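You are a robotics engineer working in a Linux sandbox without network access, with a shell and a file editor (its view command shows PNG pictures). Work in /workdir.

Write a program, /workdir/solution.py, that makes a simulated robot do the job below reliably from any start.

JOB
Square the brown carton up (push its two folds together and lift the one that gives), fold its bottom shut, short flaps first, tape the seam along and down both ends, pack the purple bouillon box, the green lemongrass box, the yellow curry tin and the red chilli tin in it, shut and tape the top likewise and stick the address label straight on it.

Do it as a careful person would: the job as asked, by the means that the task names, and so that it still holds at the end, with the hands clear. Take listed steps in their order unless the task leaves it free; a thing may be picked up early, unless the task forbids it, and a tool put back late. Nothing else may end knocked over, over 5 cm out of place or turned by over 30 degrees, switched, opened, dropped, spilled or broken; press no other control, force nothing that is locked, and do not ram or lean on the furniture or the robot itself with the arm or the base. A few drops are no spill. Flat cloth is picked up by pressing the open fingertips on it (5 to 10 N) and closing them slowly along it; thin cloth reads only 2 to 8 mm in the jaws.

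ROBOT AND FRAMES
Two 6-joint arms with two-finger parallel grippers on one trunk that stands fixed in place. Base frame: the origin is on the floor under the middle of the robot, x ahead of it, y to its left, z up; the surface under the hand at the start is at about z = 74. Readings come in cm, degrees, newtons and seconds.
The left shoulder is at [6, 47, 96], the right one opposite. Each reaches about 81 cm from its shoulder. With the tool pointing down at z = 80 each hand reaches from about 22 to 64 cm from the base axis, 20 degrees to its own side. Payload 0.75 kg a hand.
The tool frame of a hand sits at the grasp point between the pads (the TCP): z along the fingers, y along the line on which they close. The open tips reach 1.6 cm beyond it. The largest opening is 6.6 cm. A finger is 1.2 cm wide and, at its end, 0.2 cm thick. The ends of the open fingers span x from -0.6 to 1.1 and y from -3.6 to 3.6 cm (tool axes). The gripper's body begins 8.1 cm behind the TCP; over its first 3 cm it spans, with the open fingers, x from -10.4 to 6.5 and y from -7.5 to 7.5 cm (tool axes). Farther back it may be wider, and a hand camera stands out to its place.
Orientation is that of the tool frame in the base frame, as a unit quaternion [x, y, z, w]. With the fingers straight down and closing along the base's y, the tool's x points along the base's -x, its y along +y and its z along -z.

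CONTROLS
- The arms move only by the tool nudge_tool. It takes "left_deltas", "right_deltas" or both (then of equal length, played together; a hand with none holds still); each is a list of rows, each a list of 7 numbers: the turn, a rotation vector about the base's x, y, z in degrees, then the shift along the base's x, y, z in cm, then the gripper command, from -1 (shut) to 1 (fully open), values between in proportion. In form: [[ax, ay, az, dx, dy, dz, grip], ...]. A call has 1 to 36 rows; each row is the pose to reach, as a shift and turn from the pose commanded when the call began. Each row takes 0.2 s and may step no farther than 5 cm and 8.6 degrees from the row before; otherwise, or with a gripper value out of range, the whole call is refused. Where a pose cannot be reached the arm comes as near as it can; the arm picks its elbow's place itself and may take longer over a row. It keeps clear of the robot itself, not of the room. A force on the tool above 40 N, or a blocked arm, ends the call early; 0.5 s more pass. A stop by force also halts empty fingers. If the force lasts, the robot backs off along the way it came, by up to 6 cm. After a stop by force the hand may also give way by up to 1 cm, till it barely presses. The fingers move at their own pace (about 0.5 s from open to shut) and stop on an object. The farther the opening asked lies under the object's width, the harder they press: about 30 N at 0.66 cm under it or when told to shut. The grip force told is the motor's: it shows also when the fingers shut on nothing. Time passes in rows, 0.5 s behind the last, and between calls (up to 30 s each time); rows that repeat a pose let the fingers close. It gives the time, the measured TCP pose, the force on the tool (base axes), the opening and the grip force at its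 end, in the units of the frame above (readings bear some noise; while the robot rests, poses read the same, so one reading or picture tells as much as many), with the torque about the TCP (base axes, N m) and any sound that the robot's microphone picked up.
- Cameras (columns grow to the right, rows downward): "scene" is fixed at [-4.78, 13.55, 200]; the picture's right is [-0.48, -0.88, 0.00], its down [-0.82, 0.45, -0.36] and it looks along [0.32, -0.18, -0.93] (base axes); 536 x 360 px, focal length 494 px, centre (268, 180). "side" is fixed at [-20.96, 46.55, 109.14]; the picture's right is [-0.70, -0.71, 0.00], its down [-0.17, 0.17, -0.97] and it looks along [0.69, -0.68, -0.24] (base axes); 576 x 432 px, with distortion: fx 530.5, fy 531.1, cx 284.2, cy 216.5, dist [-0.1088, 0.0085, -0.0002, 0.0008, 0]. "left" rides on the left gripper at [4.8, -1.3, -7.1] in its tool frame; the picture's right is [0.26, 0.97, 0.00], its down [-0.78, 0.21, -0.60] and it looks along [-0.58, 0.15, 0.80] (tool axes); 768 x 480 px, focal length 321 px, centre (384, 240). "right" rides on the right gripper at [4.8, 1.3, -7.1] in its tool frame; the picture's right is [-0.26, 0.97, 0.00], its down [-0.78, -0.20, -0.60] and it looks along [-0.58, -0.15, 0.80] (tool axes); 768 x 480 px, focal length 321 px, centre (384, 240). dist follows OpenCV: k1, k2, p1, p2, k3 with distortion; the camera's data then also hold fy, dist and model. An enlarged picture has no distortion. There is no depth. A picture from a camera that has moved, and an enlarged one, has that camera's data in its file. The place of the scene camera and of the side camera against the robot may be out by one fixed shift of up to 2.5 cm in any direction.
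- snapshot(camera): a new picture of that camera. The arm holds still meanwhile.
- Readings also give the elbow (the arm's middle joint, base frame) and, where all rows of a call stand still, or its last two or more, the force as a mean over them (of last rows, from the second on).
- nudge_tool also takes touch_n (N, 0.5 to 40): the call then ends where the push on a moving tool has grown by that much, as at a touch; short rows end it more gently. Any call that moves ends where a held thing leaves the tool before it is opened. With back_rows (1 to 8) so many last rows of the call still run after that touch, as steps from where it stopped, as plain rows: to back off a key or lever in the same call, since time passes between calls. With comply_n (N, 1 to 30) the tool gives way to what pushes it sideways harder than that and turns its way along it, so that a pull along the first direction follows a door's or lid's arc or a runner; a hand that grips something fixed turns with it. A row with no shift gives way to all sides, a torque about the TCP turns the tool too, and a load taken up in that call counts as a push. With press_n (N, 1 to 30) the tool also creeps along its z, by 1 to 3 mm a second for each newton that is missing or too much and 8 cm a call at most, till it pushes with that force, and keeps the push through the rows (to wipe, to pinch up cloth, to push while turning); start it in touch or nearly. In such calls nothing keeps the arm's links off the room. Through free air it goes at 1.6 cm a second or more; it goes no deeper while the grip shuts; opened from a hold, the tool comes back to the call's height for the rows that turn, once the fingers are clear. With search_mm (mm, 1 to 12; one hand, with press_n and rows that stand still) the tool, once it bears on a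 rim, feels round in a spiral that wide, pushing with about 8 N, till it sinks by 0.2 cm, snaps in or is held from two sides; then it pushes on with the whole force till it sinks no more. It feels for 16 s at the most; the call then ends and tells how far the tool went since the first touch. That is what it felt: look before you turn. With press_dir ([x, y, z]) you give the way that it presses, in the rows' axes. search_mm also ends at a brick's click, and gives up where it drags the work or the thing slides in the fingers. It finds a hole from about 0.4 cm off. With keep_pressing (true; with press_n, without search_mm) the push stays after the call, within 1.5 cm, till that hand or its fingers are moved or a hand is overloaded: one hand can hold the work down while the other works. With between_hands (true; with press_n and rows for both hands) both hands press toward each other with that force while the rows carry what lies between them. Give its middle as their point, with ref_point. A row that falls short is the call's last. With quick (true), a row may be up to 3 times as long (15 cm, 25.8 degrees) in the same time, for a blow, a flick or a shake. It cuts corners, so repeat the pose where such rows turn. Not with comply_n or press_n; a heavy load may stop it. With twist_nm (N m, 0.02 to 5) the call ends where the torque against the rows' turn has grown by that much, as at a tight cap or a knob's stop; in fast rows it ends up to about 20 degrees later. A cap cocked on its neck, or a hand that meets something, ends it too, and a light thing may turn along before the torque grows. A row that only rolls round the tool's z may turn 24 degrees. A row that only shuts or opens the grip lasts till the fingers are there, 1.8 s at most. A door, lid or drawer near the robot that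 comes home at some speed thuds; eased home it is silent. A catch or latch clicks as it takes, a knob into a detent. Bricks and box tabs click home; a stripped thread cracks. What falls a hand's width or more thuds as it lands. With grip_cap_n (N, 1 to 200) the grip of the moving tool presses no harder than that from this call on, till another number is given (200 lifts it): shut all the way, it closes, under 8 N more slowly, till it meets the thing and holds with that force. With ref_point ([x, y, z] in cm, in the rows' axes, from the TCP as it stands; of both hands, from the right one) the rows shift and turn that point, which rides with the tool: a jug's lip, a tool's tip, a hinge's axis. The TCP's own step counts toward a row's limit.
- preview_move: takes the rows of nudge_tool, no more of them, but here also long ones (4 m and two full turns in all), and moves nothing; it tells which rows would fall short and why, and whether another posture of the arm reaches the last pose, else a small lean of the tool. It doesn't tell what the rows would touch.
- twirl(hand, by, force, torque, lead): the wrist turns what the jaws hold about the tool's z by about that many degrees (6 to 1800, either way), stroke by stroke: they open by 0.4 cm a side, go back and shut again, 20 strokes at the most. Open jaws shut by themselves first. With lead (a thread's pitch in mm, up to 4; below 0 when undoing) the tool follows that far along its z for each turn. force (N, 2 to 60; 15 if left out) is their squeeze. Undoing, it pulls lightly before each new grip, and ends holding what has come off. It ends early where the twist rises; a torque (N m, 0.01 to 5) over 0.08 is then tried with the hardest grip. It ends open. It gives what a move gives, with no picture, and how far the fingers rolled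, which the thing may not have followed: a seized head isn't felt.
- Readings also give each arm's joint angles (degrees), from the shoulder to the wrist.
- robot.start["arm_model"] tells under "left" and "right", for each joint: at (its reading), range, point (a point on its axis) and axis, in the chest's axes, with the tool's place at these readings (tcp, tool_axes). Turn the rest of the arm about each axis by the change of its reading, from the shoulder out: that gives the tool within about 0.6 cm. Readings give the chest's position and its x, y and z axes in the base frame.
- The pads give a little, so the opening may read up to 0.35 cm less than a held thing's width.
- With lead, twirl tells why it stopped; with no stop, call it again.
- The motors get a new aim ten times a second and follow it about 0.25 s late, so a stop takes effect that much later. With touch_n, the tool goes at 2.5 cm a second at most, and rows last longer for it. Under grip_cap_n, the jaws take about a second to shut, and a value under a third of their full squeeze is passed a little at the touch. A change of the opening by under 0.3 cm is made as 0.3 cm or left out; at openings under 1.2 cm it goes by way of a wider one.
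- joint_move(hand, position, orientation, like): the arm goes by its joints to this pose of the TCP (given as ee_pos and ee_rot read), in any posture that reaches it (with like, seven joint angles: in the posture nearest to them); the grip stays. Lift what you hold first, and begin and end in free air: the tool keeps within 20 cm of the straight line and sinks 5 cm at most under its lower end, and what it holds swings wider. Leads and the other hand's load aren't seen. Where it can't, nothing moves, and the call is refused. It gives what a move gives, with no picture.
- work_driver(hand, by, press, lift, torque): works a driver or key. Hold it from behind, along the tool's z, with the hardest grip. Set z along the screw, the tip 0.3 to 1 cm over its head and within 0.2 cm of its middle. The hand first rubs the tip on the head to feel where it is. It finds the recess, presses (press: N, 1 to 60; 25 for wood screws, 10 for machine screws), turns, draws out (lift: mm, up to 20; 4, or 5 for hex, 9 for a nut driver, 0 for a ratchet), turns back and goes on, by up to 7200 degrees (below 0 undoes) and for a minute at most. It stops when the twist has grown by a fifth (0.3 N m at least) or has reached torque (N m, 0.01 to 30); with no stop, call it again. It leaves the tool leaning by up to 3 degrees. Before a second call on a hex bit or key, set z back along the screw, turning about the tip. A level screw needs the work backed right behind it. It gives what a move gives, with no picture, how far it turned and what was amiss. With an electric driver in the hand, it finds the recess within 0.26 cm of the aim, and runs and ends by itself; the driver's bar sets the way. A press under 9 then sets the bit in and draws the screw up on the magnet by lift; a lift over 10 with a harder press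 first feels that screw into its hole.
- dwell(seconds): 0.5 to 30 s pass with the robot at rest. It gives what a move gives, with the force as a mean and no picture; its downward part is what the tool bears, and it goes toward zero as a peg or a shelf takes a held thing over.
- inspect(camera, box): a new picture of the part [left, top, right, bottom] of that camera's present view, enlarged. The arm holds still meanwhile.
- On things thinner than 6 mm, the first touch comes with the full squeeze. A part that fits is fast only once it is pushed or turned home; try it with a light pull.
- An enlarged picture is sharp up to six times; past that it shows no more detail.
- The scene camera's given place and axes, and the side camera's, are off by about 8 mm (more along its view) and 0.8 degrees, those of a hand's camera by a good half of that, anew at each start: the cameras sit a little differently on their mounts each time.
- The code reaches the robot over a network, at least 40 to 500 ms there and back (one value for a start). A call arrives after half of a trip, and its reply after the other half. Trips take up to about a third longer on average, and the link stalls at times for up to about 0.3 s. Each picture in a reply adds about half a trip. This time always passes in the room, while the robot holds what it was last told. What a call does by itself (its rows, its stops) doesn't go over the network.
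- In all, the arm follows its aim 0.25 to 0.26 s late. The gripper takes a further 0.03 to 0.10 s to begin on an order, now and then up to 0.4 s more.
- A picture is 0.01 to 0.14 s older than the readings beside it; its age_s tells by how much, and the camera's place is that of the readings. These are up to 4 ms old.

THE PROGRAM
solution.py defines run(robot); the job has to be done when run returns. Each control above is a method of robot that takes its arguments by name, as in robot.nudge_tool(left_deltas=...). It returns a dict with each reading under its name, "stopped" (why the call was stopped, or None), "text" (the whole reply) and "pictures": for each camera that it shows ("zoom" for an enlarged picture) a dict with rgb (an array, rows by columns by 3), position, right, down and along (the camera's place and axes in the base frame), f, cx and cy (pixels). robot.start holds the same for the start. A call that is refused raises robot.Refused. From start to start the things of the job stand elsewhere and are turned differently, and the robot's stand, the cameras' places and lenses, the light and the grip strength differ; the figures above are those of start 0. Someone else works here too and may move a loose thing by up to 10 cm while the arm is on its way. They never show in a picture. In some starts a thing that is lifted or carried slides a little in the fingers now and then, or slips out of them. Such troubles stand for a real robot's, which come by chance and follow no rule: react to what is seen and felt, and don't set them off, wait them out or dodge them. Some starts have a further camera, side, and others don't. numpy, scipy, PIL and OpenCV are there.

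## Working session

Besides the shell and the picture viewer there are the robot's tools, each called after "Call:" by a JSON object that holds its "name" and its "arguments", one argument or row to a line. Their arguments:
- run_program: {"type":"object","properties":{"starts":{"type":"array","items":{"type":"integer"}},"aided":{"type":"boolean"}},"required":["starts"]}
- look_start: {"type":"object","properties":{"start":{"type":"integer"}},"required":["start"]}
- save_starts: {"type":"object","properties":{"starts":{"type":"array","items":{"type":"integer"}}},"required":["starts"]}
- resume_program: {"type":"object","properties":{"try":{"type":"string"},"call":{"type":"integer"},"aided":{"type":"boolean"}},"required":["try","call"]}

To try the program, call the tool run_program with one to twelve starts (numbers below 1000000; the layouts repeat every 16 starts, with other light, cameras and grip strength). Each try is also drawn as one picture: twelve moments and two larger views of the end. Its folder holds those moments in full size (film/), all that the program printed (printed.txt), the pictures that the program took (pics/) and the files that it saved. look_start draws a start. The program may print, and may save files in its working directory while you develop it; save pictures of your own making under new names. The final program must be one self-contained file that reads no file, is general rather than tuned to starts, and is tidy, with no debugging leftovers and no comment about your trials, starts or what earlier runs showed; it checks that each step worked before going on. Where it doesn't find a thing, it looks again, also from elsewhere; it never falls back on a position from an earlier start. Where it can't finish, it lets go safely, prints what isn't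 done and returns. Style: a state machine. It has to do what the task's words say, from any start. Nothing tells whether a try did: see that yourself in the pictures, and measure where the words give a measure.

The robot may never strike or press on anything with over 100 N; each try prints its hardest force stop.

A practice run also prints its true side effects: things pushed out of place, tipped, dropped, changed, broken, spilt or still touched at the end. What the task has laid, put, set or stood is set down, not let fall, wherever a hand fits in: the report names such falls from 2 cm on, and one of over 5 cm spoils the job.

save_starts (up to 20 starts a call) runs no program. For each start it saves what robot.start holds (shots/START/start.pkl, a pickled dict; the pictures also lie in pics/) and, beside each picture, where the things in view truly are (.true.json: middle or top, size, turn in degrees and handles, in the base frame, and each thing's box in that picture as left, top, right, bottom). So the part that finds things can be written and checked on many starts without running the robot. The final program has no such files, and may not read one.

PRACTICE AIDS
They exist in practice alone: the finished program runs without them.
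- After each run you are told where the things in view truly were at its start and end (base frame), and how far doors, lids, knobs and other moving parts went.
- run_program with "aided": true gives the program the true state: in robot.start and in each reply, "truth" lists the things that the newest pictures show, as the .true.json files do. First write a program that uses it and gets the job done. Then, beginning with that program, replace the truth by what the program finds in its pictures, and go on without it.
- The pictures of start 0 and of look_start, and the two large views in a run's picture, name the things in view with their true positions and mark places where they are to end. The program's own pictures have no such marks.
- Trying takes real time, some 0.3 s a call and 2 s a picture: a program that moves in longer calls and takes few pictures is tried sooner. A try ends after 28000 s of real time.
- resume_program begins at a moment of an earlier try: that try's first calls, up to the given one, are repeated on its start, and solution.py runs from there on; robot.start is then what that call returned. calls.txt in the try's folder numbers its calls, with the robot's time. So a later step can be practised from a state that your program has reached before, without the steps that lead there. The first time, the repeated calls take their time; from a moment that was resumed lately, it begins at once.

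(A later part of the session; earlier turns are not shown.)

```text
truly, at the start (base frame, cm): brown carton middle [45.5, -8.9, 74.2], turned -102.0 degrees; purple bouillon box middle [31.0, 7.4, 75.6], turned 2.0 degrees; brown carton inside top [41.2, -8.0, 81.8], turned -102.0 degrees; green lemongrass box middle [35.3, 17.6, 75.7], turned 170.0 degrees; yellow curry tin middle [47.6, 11.3, 75.9], turned 104.0 degrees; red chilli tin middle [47.9, 21.3, 75.8], turned 159.0 degrees; address label middle [58.3, 16.7, 81.5], turned -80.0 degrees; brown carton front bottom flap middle [36.8, -7.2, 74.2], turned to 0.0 degrees (shut 90.0, open 0.0); brown carton left bottom flap middle [37.9, -3.8, 74.8], turned to 0.0 degrees (shut 90.0, open 0.0); brown carton back bottom flap middle [33.8, -21.8, 75.1], turned to 0.0 degrees (shut 90.0, open 0.0); blue toothpick holder middle [26.2, 33.5, 76.9], turned -90.0 degrees; brown carton right bottom flap middle [33.5, -25.4, 74.4], turned to -0.0 degrees (shut 90.0, open 0.0); brown carton left wall middle [46.2, -5.5, 74.8], turned to 2.0 degrees (shut 90.0, open 0.0); black pepper shaker middle [33.4, 36.5, 76.8], turned -90.0 degrees; brown carton back wall middle [42.5, -23.6, 75.1], turned to 178.0 degrees (shut 90.0, open 0.0); brown carton right wall middle [41.8, -27.1, 74.4], turned to 2.0 degrees (shut 90.0, open 0.0)
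truly, at the end (base frame, cm): brown carton middle [46.7, -7.9, 79.2], turned -45.0 degrees; purple bouillon box middle [44.6, -11.2, 76.3], turned -48.0 degrees; brown carton inside top [41.3, -13.3, 74.8], turned -45.0 degrees; green lemongrass box middle [39.2, -16.0, 76.4], turned 136.0 degrees; yellow curry tin middle [44.0, -10.2, 79.8], turned 174.0 degrees; red chilli tin middle [39.2, -16.1, 79.9], turned -123.0 degrees; address label middle [44.0, -11.8, 84.6], turned -136.0 degrees; wooden leg middle [36.1, -68.8, 78.0], turned -90.0 degrees; wooden leg middle [36.1, -74.4, 78.0], turned -90.0 degrees; wooden leg middle [36.1, -63.2, 78.0], turned -90.0 degrees; wooden leg middle [36.1, -80.0, 78.0], turned -90.0 degrees; thumb nut middle [29.1, -66.9, 74.6], turned -90.0 degrees; thumb nut middle [29.1, -72.5, 74.6], turned -90.0 degrees; thumb nut middle [29.1, -61.3, 74.6], turned -90.0 degrees; green dip pot middle [26.2, 57.2, 75.8], turned -90.0 degrees; snuffer lid middle [27.1, -80.4, 75.1], turned -90.0 degrees
truly, parts that move: brown carton front bottom flap turns from 90 (shut) to 0 (open) degrees: 0 at the start, -4.8 to 90.4 on the way, 90 at the end; brown carton left bottom flap turns from 90 (shut) to 0 (open) degrees: 0 at the start, 0 to 153.3 on the way, 89.7 at the end; brown carton back bottom flap turns from 90 (shut) to 0 (open) degrees: 0 at the start, -30.7 to 90.5 on the way, 90 at the end; brown carton right bottom flap turns from 90 (shut) to 0 (open) degrees: -0 at the start, -0.1 to 157.3 on the way, 89.7 at the end; brown carton left wall turns from 90 (shut) to 0 (open) degrees: 2 at the start, 2 to 135 on the way, 87.5 at the end; brown carton back wall turns from 90 (shut) to 0 (open) degrees: 178 at the start, 45 to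 178 on the way, 92.5 at the end; brown carton right wall turns from 90 (shut) to 0 (open) degrees: 2 at the start, 2 to 135 on the way, 87.5 at the end; brown carton left top flap turns from 90 (shut) to 0 (open) degrees: 0 at the start, 0 to 154.1 on the way, 92.5 at the end
The carton is packed, taped and labelled.

start 224: the program ran to its end; ended at 1136 s after 883 calls; force stops 1, the hardest at 40 N; side effects: none; picture: runs/173_start224/film.png
truly, at the start (base frame, cm): brown carton middle [40.5, -16.9, 74.2], turned -94.0 degrees; purple bouillon box middle [26.2, 4.3, 75.6], turned 63.0 degrees; brown carton inside top [36.1, -16.6, 81.8], turned -94.0 degrees; green lemongrass box middle [30.8, 15.3, 75.7], turned -166.0 degrees; yellow curry tin middle [44.7, 1.9, 75.9], turned -104.0 degrees; red chilli tin middle [35.7, 1.9, 75.8], turned -130.0 degrees; address label middle [54.2, 8.5, 81.5], turned -88.0 degrees; brown carton left wall middle [40.8, -13.4, 74.8], turned to 2.0 degrees (shut 90.0, open 0.0); brown carton front bottom flap middle [31.7, -16.2, 74.2], turned to 0.0 degrees (shut 90.0, open 0.0); brown carton left bottom flap middle [32.4, -12.8, 74.8], turned to 0.0 degrees (shut 90.0, open 0.0); brown carton back wall middle [39.4, -31.9, 75.1], turned to 178.0 degrees (shut 90.0, open 0.0); brown carton back bottom flap middle [30.5, -31.2, 75.1], turned to 0.0 degrees (shut 90.0, open 0.0); brown carton left top flap middle [49.3, -14.1, 74.8], turned to 0.0 degrees (shut 90.0, open 0.0); brown carton front top flap middle [49.4, -17.6, 74.2], turned to 0.0 degrees (shut 90.0, open 0.0); brown carton right wall middle [39.1, -35.4, 74.4], turned to 2.0 degrees (shut 90.0, open 0.0); brown carton right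 bottom flap middle [30.6, -34.7, 74.4], turned to -0.0 degrees (shut 90.0, open 0.0)
truly, at the end (base frame, cm): brown carton middle [66.9, -32.3, 79.2], turned -36.0 degrees; purple bouillon box middle [63.6, -35.0, 76.3], turned -34.0 degrees; brown carton inside top [62.4, -38.5, 74.8], turned -36.0 degrees; green lemongrass box middle [60.3, -41.3, 76.4], turned -36.0 degrees; yellow curry tin middle [64.7, -34.1, 79.8], turned -13.0 degrees; red chilli tin middle [58.9, -39.4, 79.9], turned -169.0 degrees; address label middle [54.2, 8.5, 81.5], turned -88.0 degrees; wooden leg middle [36.1, -68.2, 78.0], turned -90.0 degrees; wooden leg middle [36.1, -73.8, 78.0], turned -90.0 degrees; wooden leg middle [36.1, -79.4, 78.0], turned -90.0 degrees; red tape gun middle [44.8, -73.6, 77.9], turned 67.0 degrees; thumb nut middle [29.1, -66.3, 74.6], turned -90.0 degrees; thumb nut middle [29.1, -71.9, 74.6], turned -90.0 degrees; wooden leg middle [36.1, -85.0, 78.0], turned -90.0 degrees; thumb nut middle [29.1, -77.5, 74.6], turned -90.0 degrees; snuffer lid middle [27.1, -85.4, 75.1], turned -90.0 degrees
truly, parts that move: brown carton left wall turns from 90 (shut) to 0 (open) degrees: 2 at the start, 2 to 135 on the way, 87.5 at the end; brown carton front bottom flap turns from 90 (shut) to 0 (open) degrees: 0 at the start, -1.8 to 90.3 on the way, 90 at the end; brown carton left bottom flap turns from 90 (shut) to 0 (open) degrees: 0 at the start, 0 to 153.9 on the way, 89.7 at the end; brown carton back wall turns from 90 (shut) to 0 (open) degrees: 178 at the start, 45 to 178 on the way, 92.5 at the end; brown carton back bottom flap turns from 90 (shut) to 0 (open) degrees: 0 at the start, -30.2 to 90.4 on the way, 90 at the end; brown carton left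 top flap turns from 90 (shut) to 0 (open) degrees: 0 at the start, -0.2 to 153.5 on the way, 92 at the end; brown carton front top flap turns from 90 (shut) to 0 (open) degrees: 0 at the start, -50.7 to 90.4 on the way, 90.4 at the end; brown carton right wall turns from 90 (shut) to 0 (open) degrees: 2 at the start, 2 to 135 on the way, 87.4 at the end
stand_up: the finger did not get under the flap
return_gun: stopped in row 5 (right hand): the force on the tool passed its limit at 40 N (the readings are from after the stop); the commanded pose is now the measured one
check_tape: out of the left arm's reach
hold_shut: out of the left arm's reach
hold_shut: out of the left arm's reach
hold_shut: out of the left arm's reach
hold_shut: out of the left arm's reach
hold_shut: out of the left arm's reach
hold_shut: out of the left arm's reach
Not done: tape its top, stick the label on, put the gun back.

start 225: the program ran to its end; ended at 1309 s after 749 calls; force stops 0; side effects: none; picture: runs/173_start225/film.png
truly, at the start (base frame, cm): brown carton middle [32.6, -17.5, 74.2], turned -98.0 degrees; purple bouillon box middle [30.4, 2.6, 75.6], turned 13.0 degrees; brown carton inside top [28.1, -16.8, 81.8], turned -98.0 degrees; green lemongrass box middle [33.7, 12.2, 75.7], turned -3.0 degrees; yellow curry tin middle [43.0, 2.7, 75.9], turned -91.0 degrees; red chilli tin middle [45.0, 14.2, 75.8], turned 139.0 degrees; address label middle [57.8, 9.5, 81.5], turned -85.0 degrees; brown carton left wall middle [33.0, -14.0, 74.8], turned to 2.0 degrees (shut 90.0, open 0.0); brown carton left bottom flap middle [24.6, -12.8, 74.8], turned to 0.0 degrees (shut 90.0, open 0.0); blue toothpick holder middle [26.2, 28.5, 76.9],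 turned -90.0 degrees; brown carton left top flap middle [41.4, -15.1, 74.8], turned to 0.0 degrees (shut 90.0, open 0.0); brown carton front bottom flap middle [23.7, -16.2, 74.2], turned to 0.0 degrees (shut 90.0, open 0.0); brown carton front top flap middle [41.4, -18.7, 74.2], turned to 0.0 degrees (shut 90.0, open 0.0); black pepper shaker middle [33.4, 31.5, 76.8], turned -90.0 degrees; brown carton back wall middle [30.5, -32.3, 75.1], turned to 178.0 degrees (shut 90.0, open 0.0); brown carton back bottom flap middle [21.7, -31.1, 75.1], turned to 0.0 degrees (shut 90.0, open 0.0)
truly, at the end (base frame, cm): brown carton middle [46.8, -7.5, 79.2], turned -44.0 degrees; purple bouillon box middle [45.2, -10.4, 76.3], turned 130.0 degrees; brown carton inside top [41.5, -13.0, 74.8], turned -44.0 degrees; green lemongrass box middle [40.0, -16.2, 76.4], turned -44.0 degrees; yellow curry tin middle [45.2, -9.8, 79.8], turned -30.0 degrees; red chilli tin middle [40.1, -16.1, 79.9], turned 32.0 degrees; address label middle [44.1, -10.7, 84.5], turned -133.0 degrees; wooden leg middle [36.1, -68.2, 78.0], turned -90.0 degrees; wooden leg middle [36.1, -73.8, 78.0], turned -90.0 degrees; wooden leg middle [36.1, -79.4, 78.0], turned -90.0 degrees; thumb nut middle [29.1, -66.3, 74.6], turned -90.0 degrees; thumb nut middle [29.1, -71.9, 74.6], turned -90.0 degrees; wooden leg middle [36.1, -85.0, 78.0], turned -90.0 degrees; thumb nut middle [29.1, -77.5, 74.6], turned -90.0 degrees; green dip pot middle [26.2, 52.2, 75.8], turned -90.0 degrees; steel drip dish middle [49.6, -68.5, 75.0], turned -90.0 degrees
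truly, parts that move: brown carton left wall turns from 90 (shut) to 0 (open) degrees: 2 at the start, 2 to 135 on the way, 87.5 at the end; brown carton left bottom flap turns from 90 (shut) to 0 (open) degrees: 0 at the start, 0 to 158.6 on the way, 89.7 at the end; brown carton left top flap turns from 90 (shut) to 0 (open) degrees: 0 at the start, 0 to 155.5 on the way, 94.3 at the end; brown carton front bottom flap turns from 90 (shut) to 0 (open) degrees: 0 at the start, -1.2 to 90.4 on the way, 90 at the end; brown carton front top flap turns from 90 (shut) to 0 (open) degrees: 0 at the start, -53.1 to 90.5 on the way, 90.4 at the end; brown carton back wall turns from 90 (shut) to 0 (open) degrees: 178 at the start, 45 to 178 on the way, 92.5 at the end; brown carton back bottom flap turns from 90 (shut) to 0 (open) degrees: 0 at the start, -30.7 to 90.5 on the way, 90 at the end; brown carton back top flap turns from 90 (shut) to 0 (open) degrees: 0 at the start, -53.4 to 90.4 on the way, 90.3 at the end
pack: the yellow curry tin is not where it was
The carton is packed, taped and labelled.
```

```bash
cd /workdir; sed -n '557,825p' src/p6_job.py
```

```text
    def roll(self, *waypoints, borne=False, cm=0.6, deg=3):
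        """Move the roller through places given as for with_gun; unless the carton bears it, note how far it trails."""
        arm, roller = self.right, at(inv(self.gun_grip), ROLLER)
        arm.move([shifted(self.with_gun(*w), self.sag) for w in waypoints], cm=cm, deg=deg, loaded=True, carrying=True)
        if not borne:
            self.sag = at(arm.goal, roller) - at(arm.pose, roller)

    def hear(self, sound, otherwise):
        if sound not in self.hands.heard:
            raise Trouble(otherwise)

    def dab(self, x, z, lean, push):
        """Tap the roller briskly on an end wall; tells whether it met the wall and whether tape came off the roll."""
        side = np.sign(x)
        self.roll((x + 2.2 * side, z, lean), cm=1.5, deg=5)
        self.roll((x, z, lean, -side * push), borne=True, cm=4.8, deg=8.4)
        met, heard = -side * self.right.lag @ self.box.pose[:3, 0] > 0.55, self.hands.heard
        self.roll((x + 2.2 * side, z, lean), borne=True, cm=2, deg=5)
        return met, 'rip' in heard + self.hands.heard

    def stick(self, x, levels, lean, pushes):
        """Dab at two levels; tells whether the tape took. Where it does not, dab again: lower if the roller went over the rim,
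        else harder and for another swivel of the gun, which is measured at the right wall and tried out at the left one."""
        misses, lower, taken = 0, 0.0, False
        for level, swivels in zip(levels, ((-1, 0, -3, -3, 10), (0, 0))):
            for k, swivel in enumerate(swivels):
                if x < 0:
                    self.gun_grip = self.gun_grip @ pose(turn(Y, swivel))
                elif k:
                    self.see_gun()
                z = level - lower + np.clip(-3.4 - level, -0.1 * k, 0.2 * k)
                met, took = self.dab(x, z, lean, pushes[min(misses, len(pushes) - 1)])
                taken |= took
                if took:
                    break
                if met or taken or x > 0:
                    misses += 1
                else:
                    lower += 0.6
            if not taken:
                break
        return taken

    def land(self, x):
        """Press the roller onto the seam; if it slides off the rim instead, lift it again. Tells whether the carton bears it."""
        self.roll((x, 1.8, 5))
        free = self.right.lag[2]
        self.roll((x, 0.3, 5), (x - 0.3, -1, 5), borne=True)
        borne = self.right.lag[2] < free - 0.8
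        if not borne:
            self.roll((x + 0.5, 2.4, 5), borne=True)
        return borne

    def tape(self):
        """Lay the tape up the right wall, along the seam and down the left wall, then tip the blade into it.
        Tape that is being laid is heard ripping off its roll. As far as the dabs pry the jaws apart, the gun droops in them."""
        left, end = self.left, 11 + BOARD + 1.2
        self.roll((end + 2.5, -3.5, -6), cm=1.5, deg=4)
        if not self.stick(end, (-4.5, -1.7), -6, (3.5, 4.5, 5.5, 6)):
            raise Trouble('the tape does not stick to the right wall')
        self.roll((end + 1, 2.5, 0), (10, 2.4, 5), cm=1.2)
        self.see_box(left, needed=False)
        self.see_gun()
        if not any(self.land(x) for x in (10, 9, 8)):
            raise Trouble('the roller does not come to rest on the seam')
        self.roll((1, -1, 5), borne=True)
        self.hear('rip', 'the tape did not stick to the seam')
        if self.right.lag @ self.box.pose[:3, 0] < -1.1:
            raise Trouble('the roller has pushed the carton along')
        top = self.box.pose @ pose(p=Z * self.box.top)
        brace = lambda camera, y, z: top @ tip_pose(aim(tilt(V(0.9, -1, 0), 45), camera * V(1, 0.9, 0)), V(-4, y, z), camera * OPEN / 2)
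        way = lambda camera: [brace(camera, 11, 7), brace(camera, 8, 2.5), brace(camera, 5.3, 1.2), brace(camera, 5.8, -3.8)]
        left.move([shifted(left.goal, Z * 8), shifted(left.goal, top[:3, :3] @ V(-4, 6, 11))], OPEN, cm=1.5, loaded=True)
        camera = left.choose((1, -1), way)
        left.goto(way(camera))
        left.move(way(camera)[1:], cm=1.2, loaded=True)
        self.see_box(left, needed=False)
        self.roll((-10.4, -1, 8), (-10.4, 1.8, 8), borne=True)
        lean = self.lean_in_reach(-end - 2.2, 1.8)
        self.roll((-end - 2.2, 1.8, lean), cm=2, deg=5)
        width = self.right.width
        stuck = self.stick(-end, (-1.6, -3.2), lean, (3.8, 4.4, 4.8))
        x, z = -end, -4.3 + np.clip(4 * (self.right.width - width), 0, 0.8)
        for lean in (45, 38, 34, 31, 29, 27, 23):
            self.roll((x, z, lean, 3.2), borne=True)
            if 'snap' in self.hands.heard:
                break
            x += np.clip(1.2 - self.right.lag @ self.box.pose[:3, 0], 0, 0.5)
        self.hear('snap', 'the blade did not cut the tape')
        self.roll((-14.5, -4.5, 35), (-15, 2.5, 42), cm=1.5, deg=6)
        self.taped = stuck
        left.move(way(camera)[2::-1], loaded=True)
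        if not stuck:
            raise Trouble('the tape does not stick to the left wall')
        return 'return_gun'

    @property
    def gun_bed(self):
        """The pose in which the gun lay when it was taken."""
        return on_table(*place_of(self.gun_home @ pose(np.diag([1, -1, -1]), HANDLE * (-1, 1, 0))))

    def lay_gun(self):
        """Set the gun's nose on the table where it lay, and lower the handle until the table takes it."""
        arm, home = self.right, self.gun_home
        if arm.width < 1.4:
            raise Trouble('the gun has slipped from the hand')
        x = at(inv(self.box.pose), at(arm.pose @ inv(self.gun_grip), ROLLER))[0]
        out = min(4, 46 - norm((home[:3, 3] - arm.shoulder)[:2]))
        lay = [shifted(home, home[:3, 0] * s + Z * (z - 3)) for s, z in
               ((out, 26), (out, 19.5), (out - 3.4, 16.3), (out - 6.5, 12), ((out - 6.5) / 2, 7.3), (0, 5))]
        over = [(-15, 2.5, 42)] * int(x < -12) + [(max(x, -11), 4, 25 * (x < 0)), (max(x, 0), 4, 0), (14, 4, 0)]
        arm.move([self.with_gun(*w) for w in over] + self.gun_lift(home)[-2:2:-1] + lay[:1], deg=8, loaded=True, carrying=True)
        arm.move(lay[1:], cm=1.5, loaded=True, carrying=True)
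        arm.feel(-Z, 3.2)
        arm.held, arm.goal = np.zeros((0, 3)), arm.pose
        arm.grip(OPEN)
        arm.shift(Z * 11, loaded=True)
        self.gun.place = place_of(self.gun_bed)
        self.note(self.gun)

    def return_gun(self):
        self.park(self.left)
        self.put_back = None
        self.lay_gun()
        return 'find_gun'

    def find_gun(self):
        """Check that the gun is back in its place; if it has fallen, see where and how it lies, and rescue it."""
        self.park(self.left, self.right)
        sought = (20, 78, -68, -2), range(-180, 180, 4)
        guns, leaning = [Gun(roll, *sought) for roll in (0, 180, -90)], LeaningGun(*sought)
        for view in self.views(guns[0].region, [self.right]) if self.gun_home is not None else ():
            likely = [gun for gun in guns if gun.roll != 180 or gun.match(view) > guns[0].match(view)]
            found = [gun for gun in likely if self.confirm(gun, view, gun.seek(view))]
            if not (found or self.confirm(leaning, view, leaning.seek(view))):
                continue
            gun = max(found, key=lambda gun: gun.share - gun.least, default=leaning)
            self.note(gun)
            if gun.roll == 0 and (gap(gun.pose, self.gun_bed) < (3.5, 15)).all():
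                self.gun.place, self.gun_home, self.rescues = gun.place, None, 0
            elif self.rescues < RESCUES:
                self.rescues += 1
                self.rescue_gun(gun)
                return 'find_gun'
            break
        return 'check_tape' if self.taped else 'hold_shut'

    def rescue_gun(self, gun):
        """Lift the gun by the end of its handle, so that it hangs, and lay it in its place: with its hub up if the arm can turn it so,
        else the other way up for a second go. If it stood on its edge, tip it over there."""
        arm, bed = self.right, self.gun_bed
        high = arm.shoulder + unit((bed[:3, 3] - arm.shoulder) * (1, 1, 0)) * 38 + Z * 21

        def approach(roll, x, twist, lean, camera):
            p = at(gun.rest, V(x, HANDLE[1], 0))
            grip = gun.pose @ pose(turn(X, roll) @ aim(tilt(X, lean), camera * heading(twist)), V(*p[:2], max(p[2], 2.5)))
            return [grip @ pose(p=-7 * Z), grip]

        def path(flip, hold, short, skew, round_about):
            (over, grip), x, camera = approach(*hold), hold[1], hold[-1]
            nose = lambda a, z: V(15.4 - short * a / 72, HANDLE[1], z)
            lay = [bed @ pose(turn(Z, skew)) @ pose(aim(tilt(X, b), camera * flip * X), nose(a, z) + turn(Y, a) @ V(x - 15.4, 0, GUN_LEVEL))
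                   for a, z, b in ((72, 5, 35), (72, 0, 35), (55, 0, 25), (38, 0, 10), (20, 0, 0), (0, 0.2, -10))]
            if gun.standing:
                lay[-1] = pose(turn(bed[:3, 0], 45 * flip) @ lay[-1][:3, :3], lay[-1][:3, 3] + Z * 1.5)
            R, p, yaw = grip[:3, :3], grip[:3, 3], wrap(bearing(lay[0][:3, 1]) - bearing(grip[:3, 1]))
            yaw -= 360 * np.sign(yaw) * round_about
            lift = [pose(R, p + (high - p) * (1 - cosd(a), 1 - cosd(a), sind(a))) for a in (20, 40, 60)]
            swing = [pose(turn(Z, yaw * t) @ aim(-Z, R[:, 0]), high) for t in np.linspace(0, 1, 7)]
            return [over, grip] + lift + swing + lay

        def free(way, *parts):
            """The hand may go farther to the side of the table than elsewhere, as far as the gun's own place was free."""
            blocks, hand = self.hands.blocks([gun.name]) + list(parts), np.vstack([at(T, arm.shapes[5]) for T in way])
            return (distance(blocks + FURNITURE[:2] + arm.base, hand).min() > 0.35
                    and self.hands.allows(arm, way, blocks, 5, min(-2.5, bed[1, 3] - 8 + SIDE)))
        self.see_box()
        holds = product((0, 20, -20, 40, -40), (-13.3, -11, -8.5), (0, 14, -14), (0, 20, -20, 40, -40, 55), (1, -1))
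        untried = lambda grip: not any((gap(grip, F) < (3, 25)).all() for _, F in self.failed)
        holds = [hold for hold in holds if untried(approach(*hold)[1]) and free(approach(*hold), *gun.blocks()[1:])]
        plans = product((-1, 1) if gun.roll == 180 else (1, -1), holds[:40], (0, 8), (0, 9, -9), (0, 1))
        hangs_well = lambda flip, hold, *_: flip > 0 or hold[1] < -12
        how = next((how for how in plans if hangs_well(*how) and free(path(*how))), None)
        if how is None:
            self.drag_gun(gun, high)
            return
        arm.grip(5, hold=0)
        arm.goto(path(*how))
        self.sight(gun, arm)
        way = path(*how)
        self.failed.append((arm, way[1]))
        arm.move(way[:2], cm=1.5)
        arm.grip(0, grip_cap_n=200)
        if not 1.4 < arm.width < 3.8:
            raise Trouble('missed the gun\'s handle')
        self.failed.clear()

        def lower():
            arm.move(way[-6:], cm=1.5, loaded=True, carrying=True)
            arm.grip(5)
        self.put_back = lower
        arm.move(way[2:-5], cm=2, loaded=True, carrying=True)
        self.put_back = None
        lower()
        arm.shift(Z * 11, loaded=True)
        self.gun.place = place_of(bed)
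        self.note(self.gun)

    def drag_gun(self, gun, toward):
        """Bring a handle that cannot be got at nearer to a point: the fingertips press on the roll of a lying gun and push that of a standing one."""
        arm, blocks = self.right, self.hands.blocks([gun.name])
        tape, tail = at(gun.pose @ gun.rest, GUN_TAPE), at(gun.pose, (-13, HANDLE[1], 0))
        room = lambda d: min(1.5, distance(blocks + FURNITURE[1:] + arm.base, np.vstack([gun.points, *tape]) + d).min())
        pull = max((heading(a) * cm for a in range(0, 360, 20) for cm in (7, 11)),
                   key=lambda d: 2 * (room(d / 2) + room(d)) - norm((tail + d - toward)[:2]))
        top = V(*tape[0].mean(0)[:2], tape[0][:, 2].max()) - gun.standing * (5 * unit(pull) + 2 * Z)
        poses = [tip_pose(aim(tilt((top - arm.shoulder) * (1, 1, 0), lean), heading(gun.place[2] + a)), top)
                 for lean in (10, 25, 40, -10) for a in (90, 270, 0, 180)]
        paths = [[shifted(T, d) for d in (Z * 7, Z * (0.4 if gun.standing else 1.5), pull)] for T in poses]
        path = next((path for path in paths if self.hands.allows(arm, path, blocks, 3, -3.5)), None)
        if path is None:
            raise Trouble('no way to get at the fallen gun')
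        arm.grip(3, hold=0)
        arm.goto(path)
        arm.move(path[1], cm=1.5)
        if not gun.standing:
            arm.feel(-Z, 4)
        arm.move([shifted(arm.goal, d - Z * 0.4) for d in (0, pull)], cm=1, loaded=True)
        arm.shift(Z * 9, loaded=True)
        gun.place[:2] += pull[:2]
        self.note(gun)

    def check_tape(self):
        box = self.box
        self.see_box()
        self.centre_box()
        seam = at(box.pose, [(x, y, box.top) for x in np.arange(-10.5, 11, 0.5) for y in (-0.7, 0.7)])
        aside = box.pose[:3, 1] * 4.7
        views, ends = [self.eyes.scene(box.points)], []
        self.hands.move({}, {arm: OPEN for arm in self.hands.arms}, hold=0)
        for arm in self.hands.arms:
            end = at(box.pose, [(-11.35 * arm.sign, y, box.top - z) for z in (0.8, 1.6, 2.4, 3.2) for y in (-0.7, 0.7)])
            sides = [box.pose[:3, :3] @ V(-x * arm.sign, y, 14) for x in (11, 16) for y in (-6, 0, 6)]
            views.append(self.peek(arm, end.mean(0), sides))
            ends.append(coverage(views[-1], end, aside))
            self.park(arm)
        if max(coverage(view, seam, aside) for view in views) < 0.93 or min(ends) < 0.85:
            raise Trouble('the tape does not cover the seam and both ends')
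        self.done = 6 if box.upright else 3
        return 'stick_label' if box.upright else 'turn_over'

    def hold_shut(self):
        """After trouble with the shutting or the taping: press the long flaps down again."""
        box, left = self.box, self.left
        box.known = {LEFT, RIGHT}
        self.see_box()
        self.centre_box()
        press = lambda x, z: box.pose @ tip_pose(aim(tilt(X, 45), -X), V(x, 0, box.top + z))
        left.grip(OPEN, hold=0)
        left.goto([press(-5, 8), press(-6.3, -3)])
        left.move([press(-5, 0.5), press(-6.3, -3)], cm=1, hold=3, loaded=True)
        self.check_shut()
        self.see_box(left)
        return 'fetch_gun'

    # Turning over and packing

    def turn_over(self):
        """Clasp two opposite edges, roll the carton over about the line between the hands and set it down."""
```

```bash
cd /workdir; for s in 219 224 215; do echo "== $s"; grep -n 'stop' runs/173_start$s/calls.txt | cut -c1-120; done; echo; sed -n '255,300p' runs/173_start219/calls.txt | cut -c1-40 | tr '\n' ';'; echo; ls runs/173_start219/pics/*.png | xargs -n1 basename | tail -42 | tr '\n' ' '; echo; sed -n '725,790p' runs/173_start224/calls.txt | cut -c1-40| tr '\n' ';'
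```

```text
== 219
== 224
== 215

255 411.5 s nudge_tool;256 412.7 s nudge_tool;257 415.5 s joint_move;258 415.7 s snapshot;259 416.5 s inspect;260 417.0 s inspect;261 418.0 s inspect;262 418.4 s inspect;263 418.8 s snapshot;264 421.3 s nudge_tool;265 423.9 s joint_move;266 425.7 s nudge_tool;267 426.9 s nudge_tool;268 428.0 s nudge_tool;269 429.2 s nudge_tool;270 432.5 s nudge_tool;271 434.0 s nudge_tool;272 436.5 s joint_move;273 436.7 s snapshot;274 437.5 s inspect;275 438.2 s inspect;276 439.2 s inspect;277 439.6 s inspect;278 442.4 s nudge_tool;279 444.8 s joint_move;280 445.0 s snapshot;281 447.3 s nudge_tool;282 448.9 s nudge_tool;283 456.9 s nudge_tool;284 463.5 s nudge_tool;285 470.6 s nudge_tool;286 472.8 s nudge_tool;287 474.6 s nudge_tool;288 477.8 s joint_move;289 478.0 s snapshot;290 478.8 s inspect;291 479.8 s inspect;292 480.1 s inspect;293 481.7 s nudge_tool;294 483.1 s joint_move;295 486.1 s joint_move;296 487.6 s joint_move;297 488.8 s nudge_tool;298 489.9 s nudge_tool;299 492.0 s joint_move;300 494.0 s joint_move;
222_zoom.png 223_left.png 224_right.png 230_zoom.png 231_left.png 236_zoom.png 237_left.png 238_scene.png 239_zoom.png 242_right.png 249_left.png 250_zoom.png 252_left.png 253_zoom.png 263_zoom.png 264_left.png 265_left.png 266_zoom.png 273_zoom.png 274_left.png 296_scene.png 297_zoom.png 298_zoom.png 299_zoom.png 300_zoom.png 301_scene.png 311_scene.png 312_zoom.png 313_zoom.png 314_zoom.png 315_zoom.png 318_right.png 328_scene.png 329_zoom.png 330_zoom.png 331_zoom.png 340_zoom.png 351_zoom.png 361_zoom.png 371_zoom.png 381_zoom.png 391_zoom.png 
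725 942.6 s nudge_tool;726 944.0 s nudge_tool;727 944.1 s inspect;728 944.2 s snapshot;729 944.3 s snapshot;730 946.0 s nudge_tool;731 947.0 s joint_move;732 949.1 s joint_move;733 950.3 s joint_move;734 951.5 s joint_move;735 952.9 s joint_move;736 954.8 s joint_move;737 955.9 s joint_move;738 956.0 s inspect;739 956.1 s snapshot;740 956.3 s snapshot;741 958.3 s nudge_tool;742 959.8 s nudge_tool;743 960.8 s nudge_tool;744 966.1 s nudge_tool;745 966.2 s inspect;746 966.3 s snapshot;747 970.3 s nudge_tool;748 973.9 s nudge_tool;749 975.5 s nudge_tool;750 977.8 s joint_move;751 977.9 s inspect;752 978.0 s snapshot;753 978.3 s snapshot;754 978.5 s inspect;755 980.3 s nudge_tool;756 983.3 s joint_move;757 983.4 s snapshot;758 985.4 s nudge_tool;759 986.4 s nudge_tool;760 994.3 s nudge_tool;761 995.5 s nudge_tool;762 997.5 s nudge_tool;763 997.6 s snapshot;764 997.7 s inspect;765 999.0 s nudge_tool;766 999.1 s snapshot;767 999.2 s inspect;768 1000.9 s nudge_tool;769 1001.9 s nudge_tool;770 1002.9 s nudge_tool;771 1004.0 s nudge_tool;772 1004.1 s snapshot;773 1004.3 s inspect;774 1005.4 s nudge_tool;775 1006.3 s nudge_tool;776 1007.7 s nudge_tool;777 1007.8 s snapshot;778 1007.9 s inspect;779 1009.0 s nudge_tool;780 1010.0 s nudge_tool;781 1011.4 s nudge_tool;782 1012.6 s nudge_tool;783 1013.5 s nudge_tool;784 1014.9 s nudge_tool;785 1017.7 s nudge_tool;786 1017.8 s inspect;787 1017.9 s snapshot;788 1018.2 s snapshot;789 1018.4 s inspect;790 1019.6 s nudge_tool;
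```

```bash
cd /workdir && grep -n "def " src/p6_job.py | head -100 && wc -l src/*.py
```

```text
18:    def __init__(self, robot):
23:    def run(self, state='survey'):
41:    def let_go(self):
43:        def clear(arm):
51:        def attempt(step, *args):
65:    def survey(self):
77:    def calibrate(self):
101:    def take_stock(self):
113:    def scoop_pose(T, v, z):
117:    def raising(T, table, *stages):
122:    def scoop_path(self, T):
125:    def holding_down(self, T, blocks):
135:    def sweep(self, place):
143:    def in_the_way(self, blocks):
146:    def scoop_place(self):
180:    def make_room(self):
210:    def stand_up(self):
257:    def square(self):
266:        def post(angle, off=0.0):
294:    def pinch_flap(self, arm, k, x, leans, goal=None, angles=()):
311:    def slide_box(self, goal):
322:    def carry_box(self, goal):
326:        def path(arm, lean, camera):
343:    def centre_box(self):
349:    def short_flaps(self):
415:    def long_flaps(self):
421:        def front(a, off=0.1):
425:        def back(p, roll, width):
466:    def check_shut(self):
474:    def gun_lift(self, home):
487:    def fetch_gun(self):
494:        def worth(how):
512:    def hang_gun(self):
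534:    def with_gun(self, x, z, lean, push=0.0):
540:    def lean_in_reach(self, x, z):
544:    def see_gun(self, swivels=(0, -3, 3)):
557:    def roll(self, *waypoints, borne=False, cm=0.6, deg=3):
564:    def hear(self, sound, otherwise):
568:    def dab(self, x, z, lean, push):
577:    def stick(self, x, levels, lean, pushes):
600:    def land(self, x):
610:    def tape(self):
654:    def gun_bed(self):
658:    def lay_gun(self):
677:    def return_gun(self):
683:    def find_gun(self):
704:    def rescue_gun(self, gun):
710:        def approach(roll, x, twist, lean, camera):
715:        def path(flip, hold, short, skew, round_about):
728:        def free(way, *parts):
754:        def lower():
765:    def drag_gun(self, gun, toward):
789:    def check_tape(self):
808:    def hold_shut(self):
824:    def turn_over(self):
829:        def clasp(arm, middle, line, roll, pitch, press):
835:        def legs(way):
854:    def open_top(self):
878:    def packing_path(self, good, K, facing, roll):
889:    def pack(self):
904:        def worth(how):
930:    def floor_for(self, good):
933:    def find_inside(self, good, arm, glance=False):
952:    def clear_of_box(self, path):
967:    def stick_label(self):
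1005:    def check_label(self):
1017:def run(robot):
   165 src/p1_geometry.py
   346 src/p2_arms.py
   277 src/p3_vision.py
   297 src/p4_things.py
   282 src/p5_bench.py
  1018 src/p6_job.py
  2385 total
```

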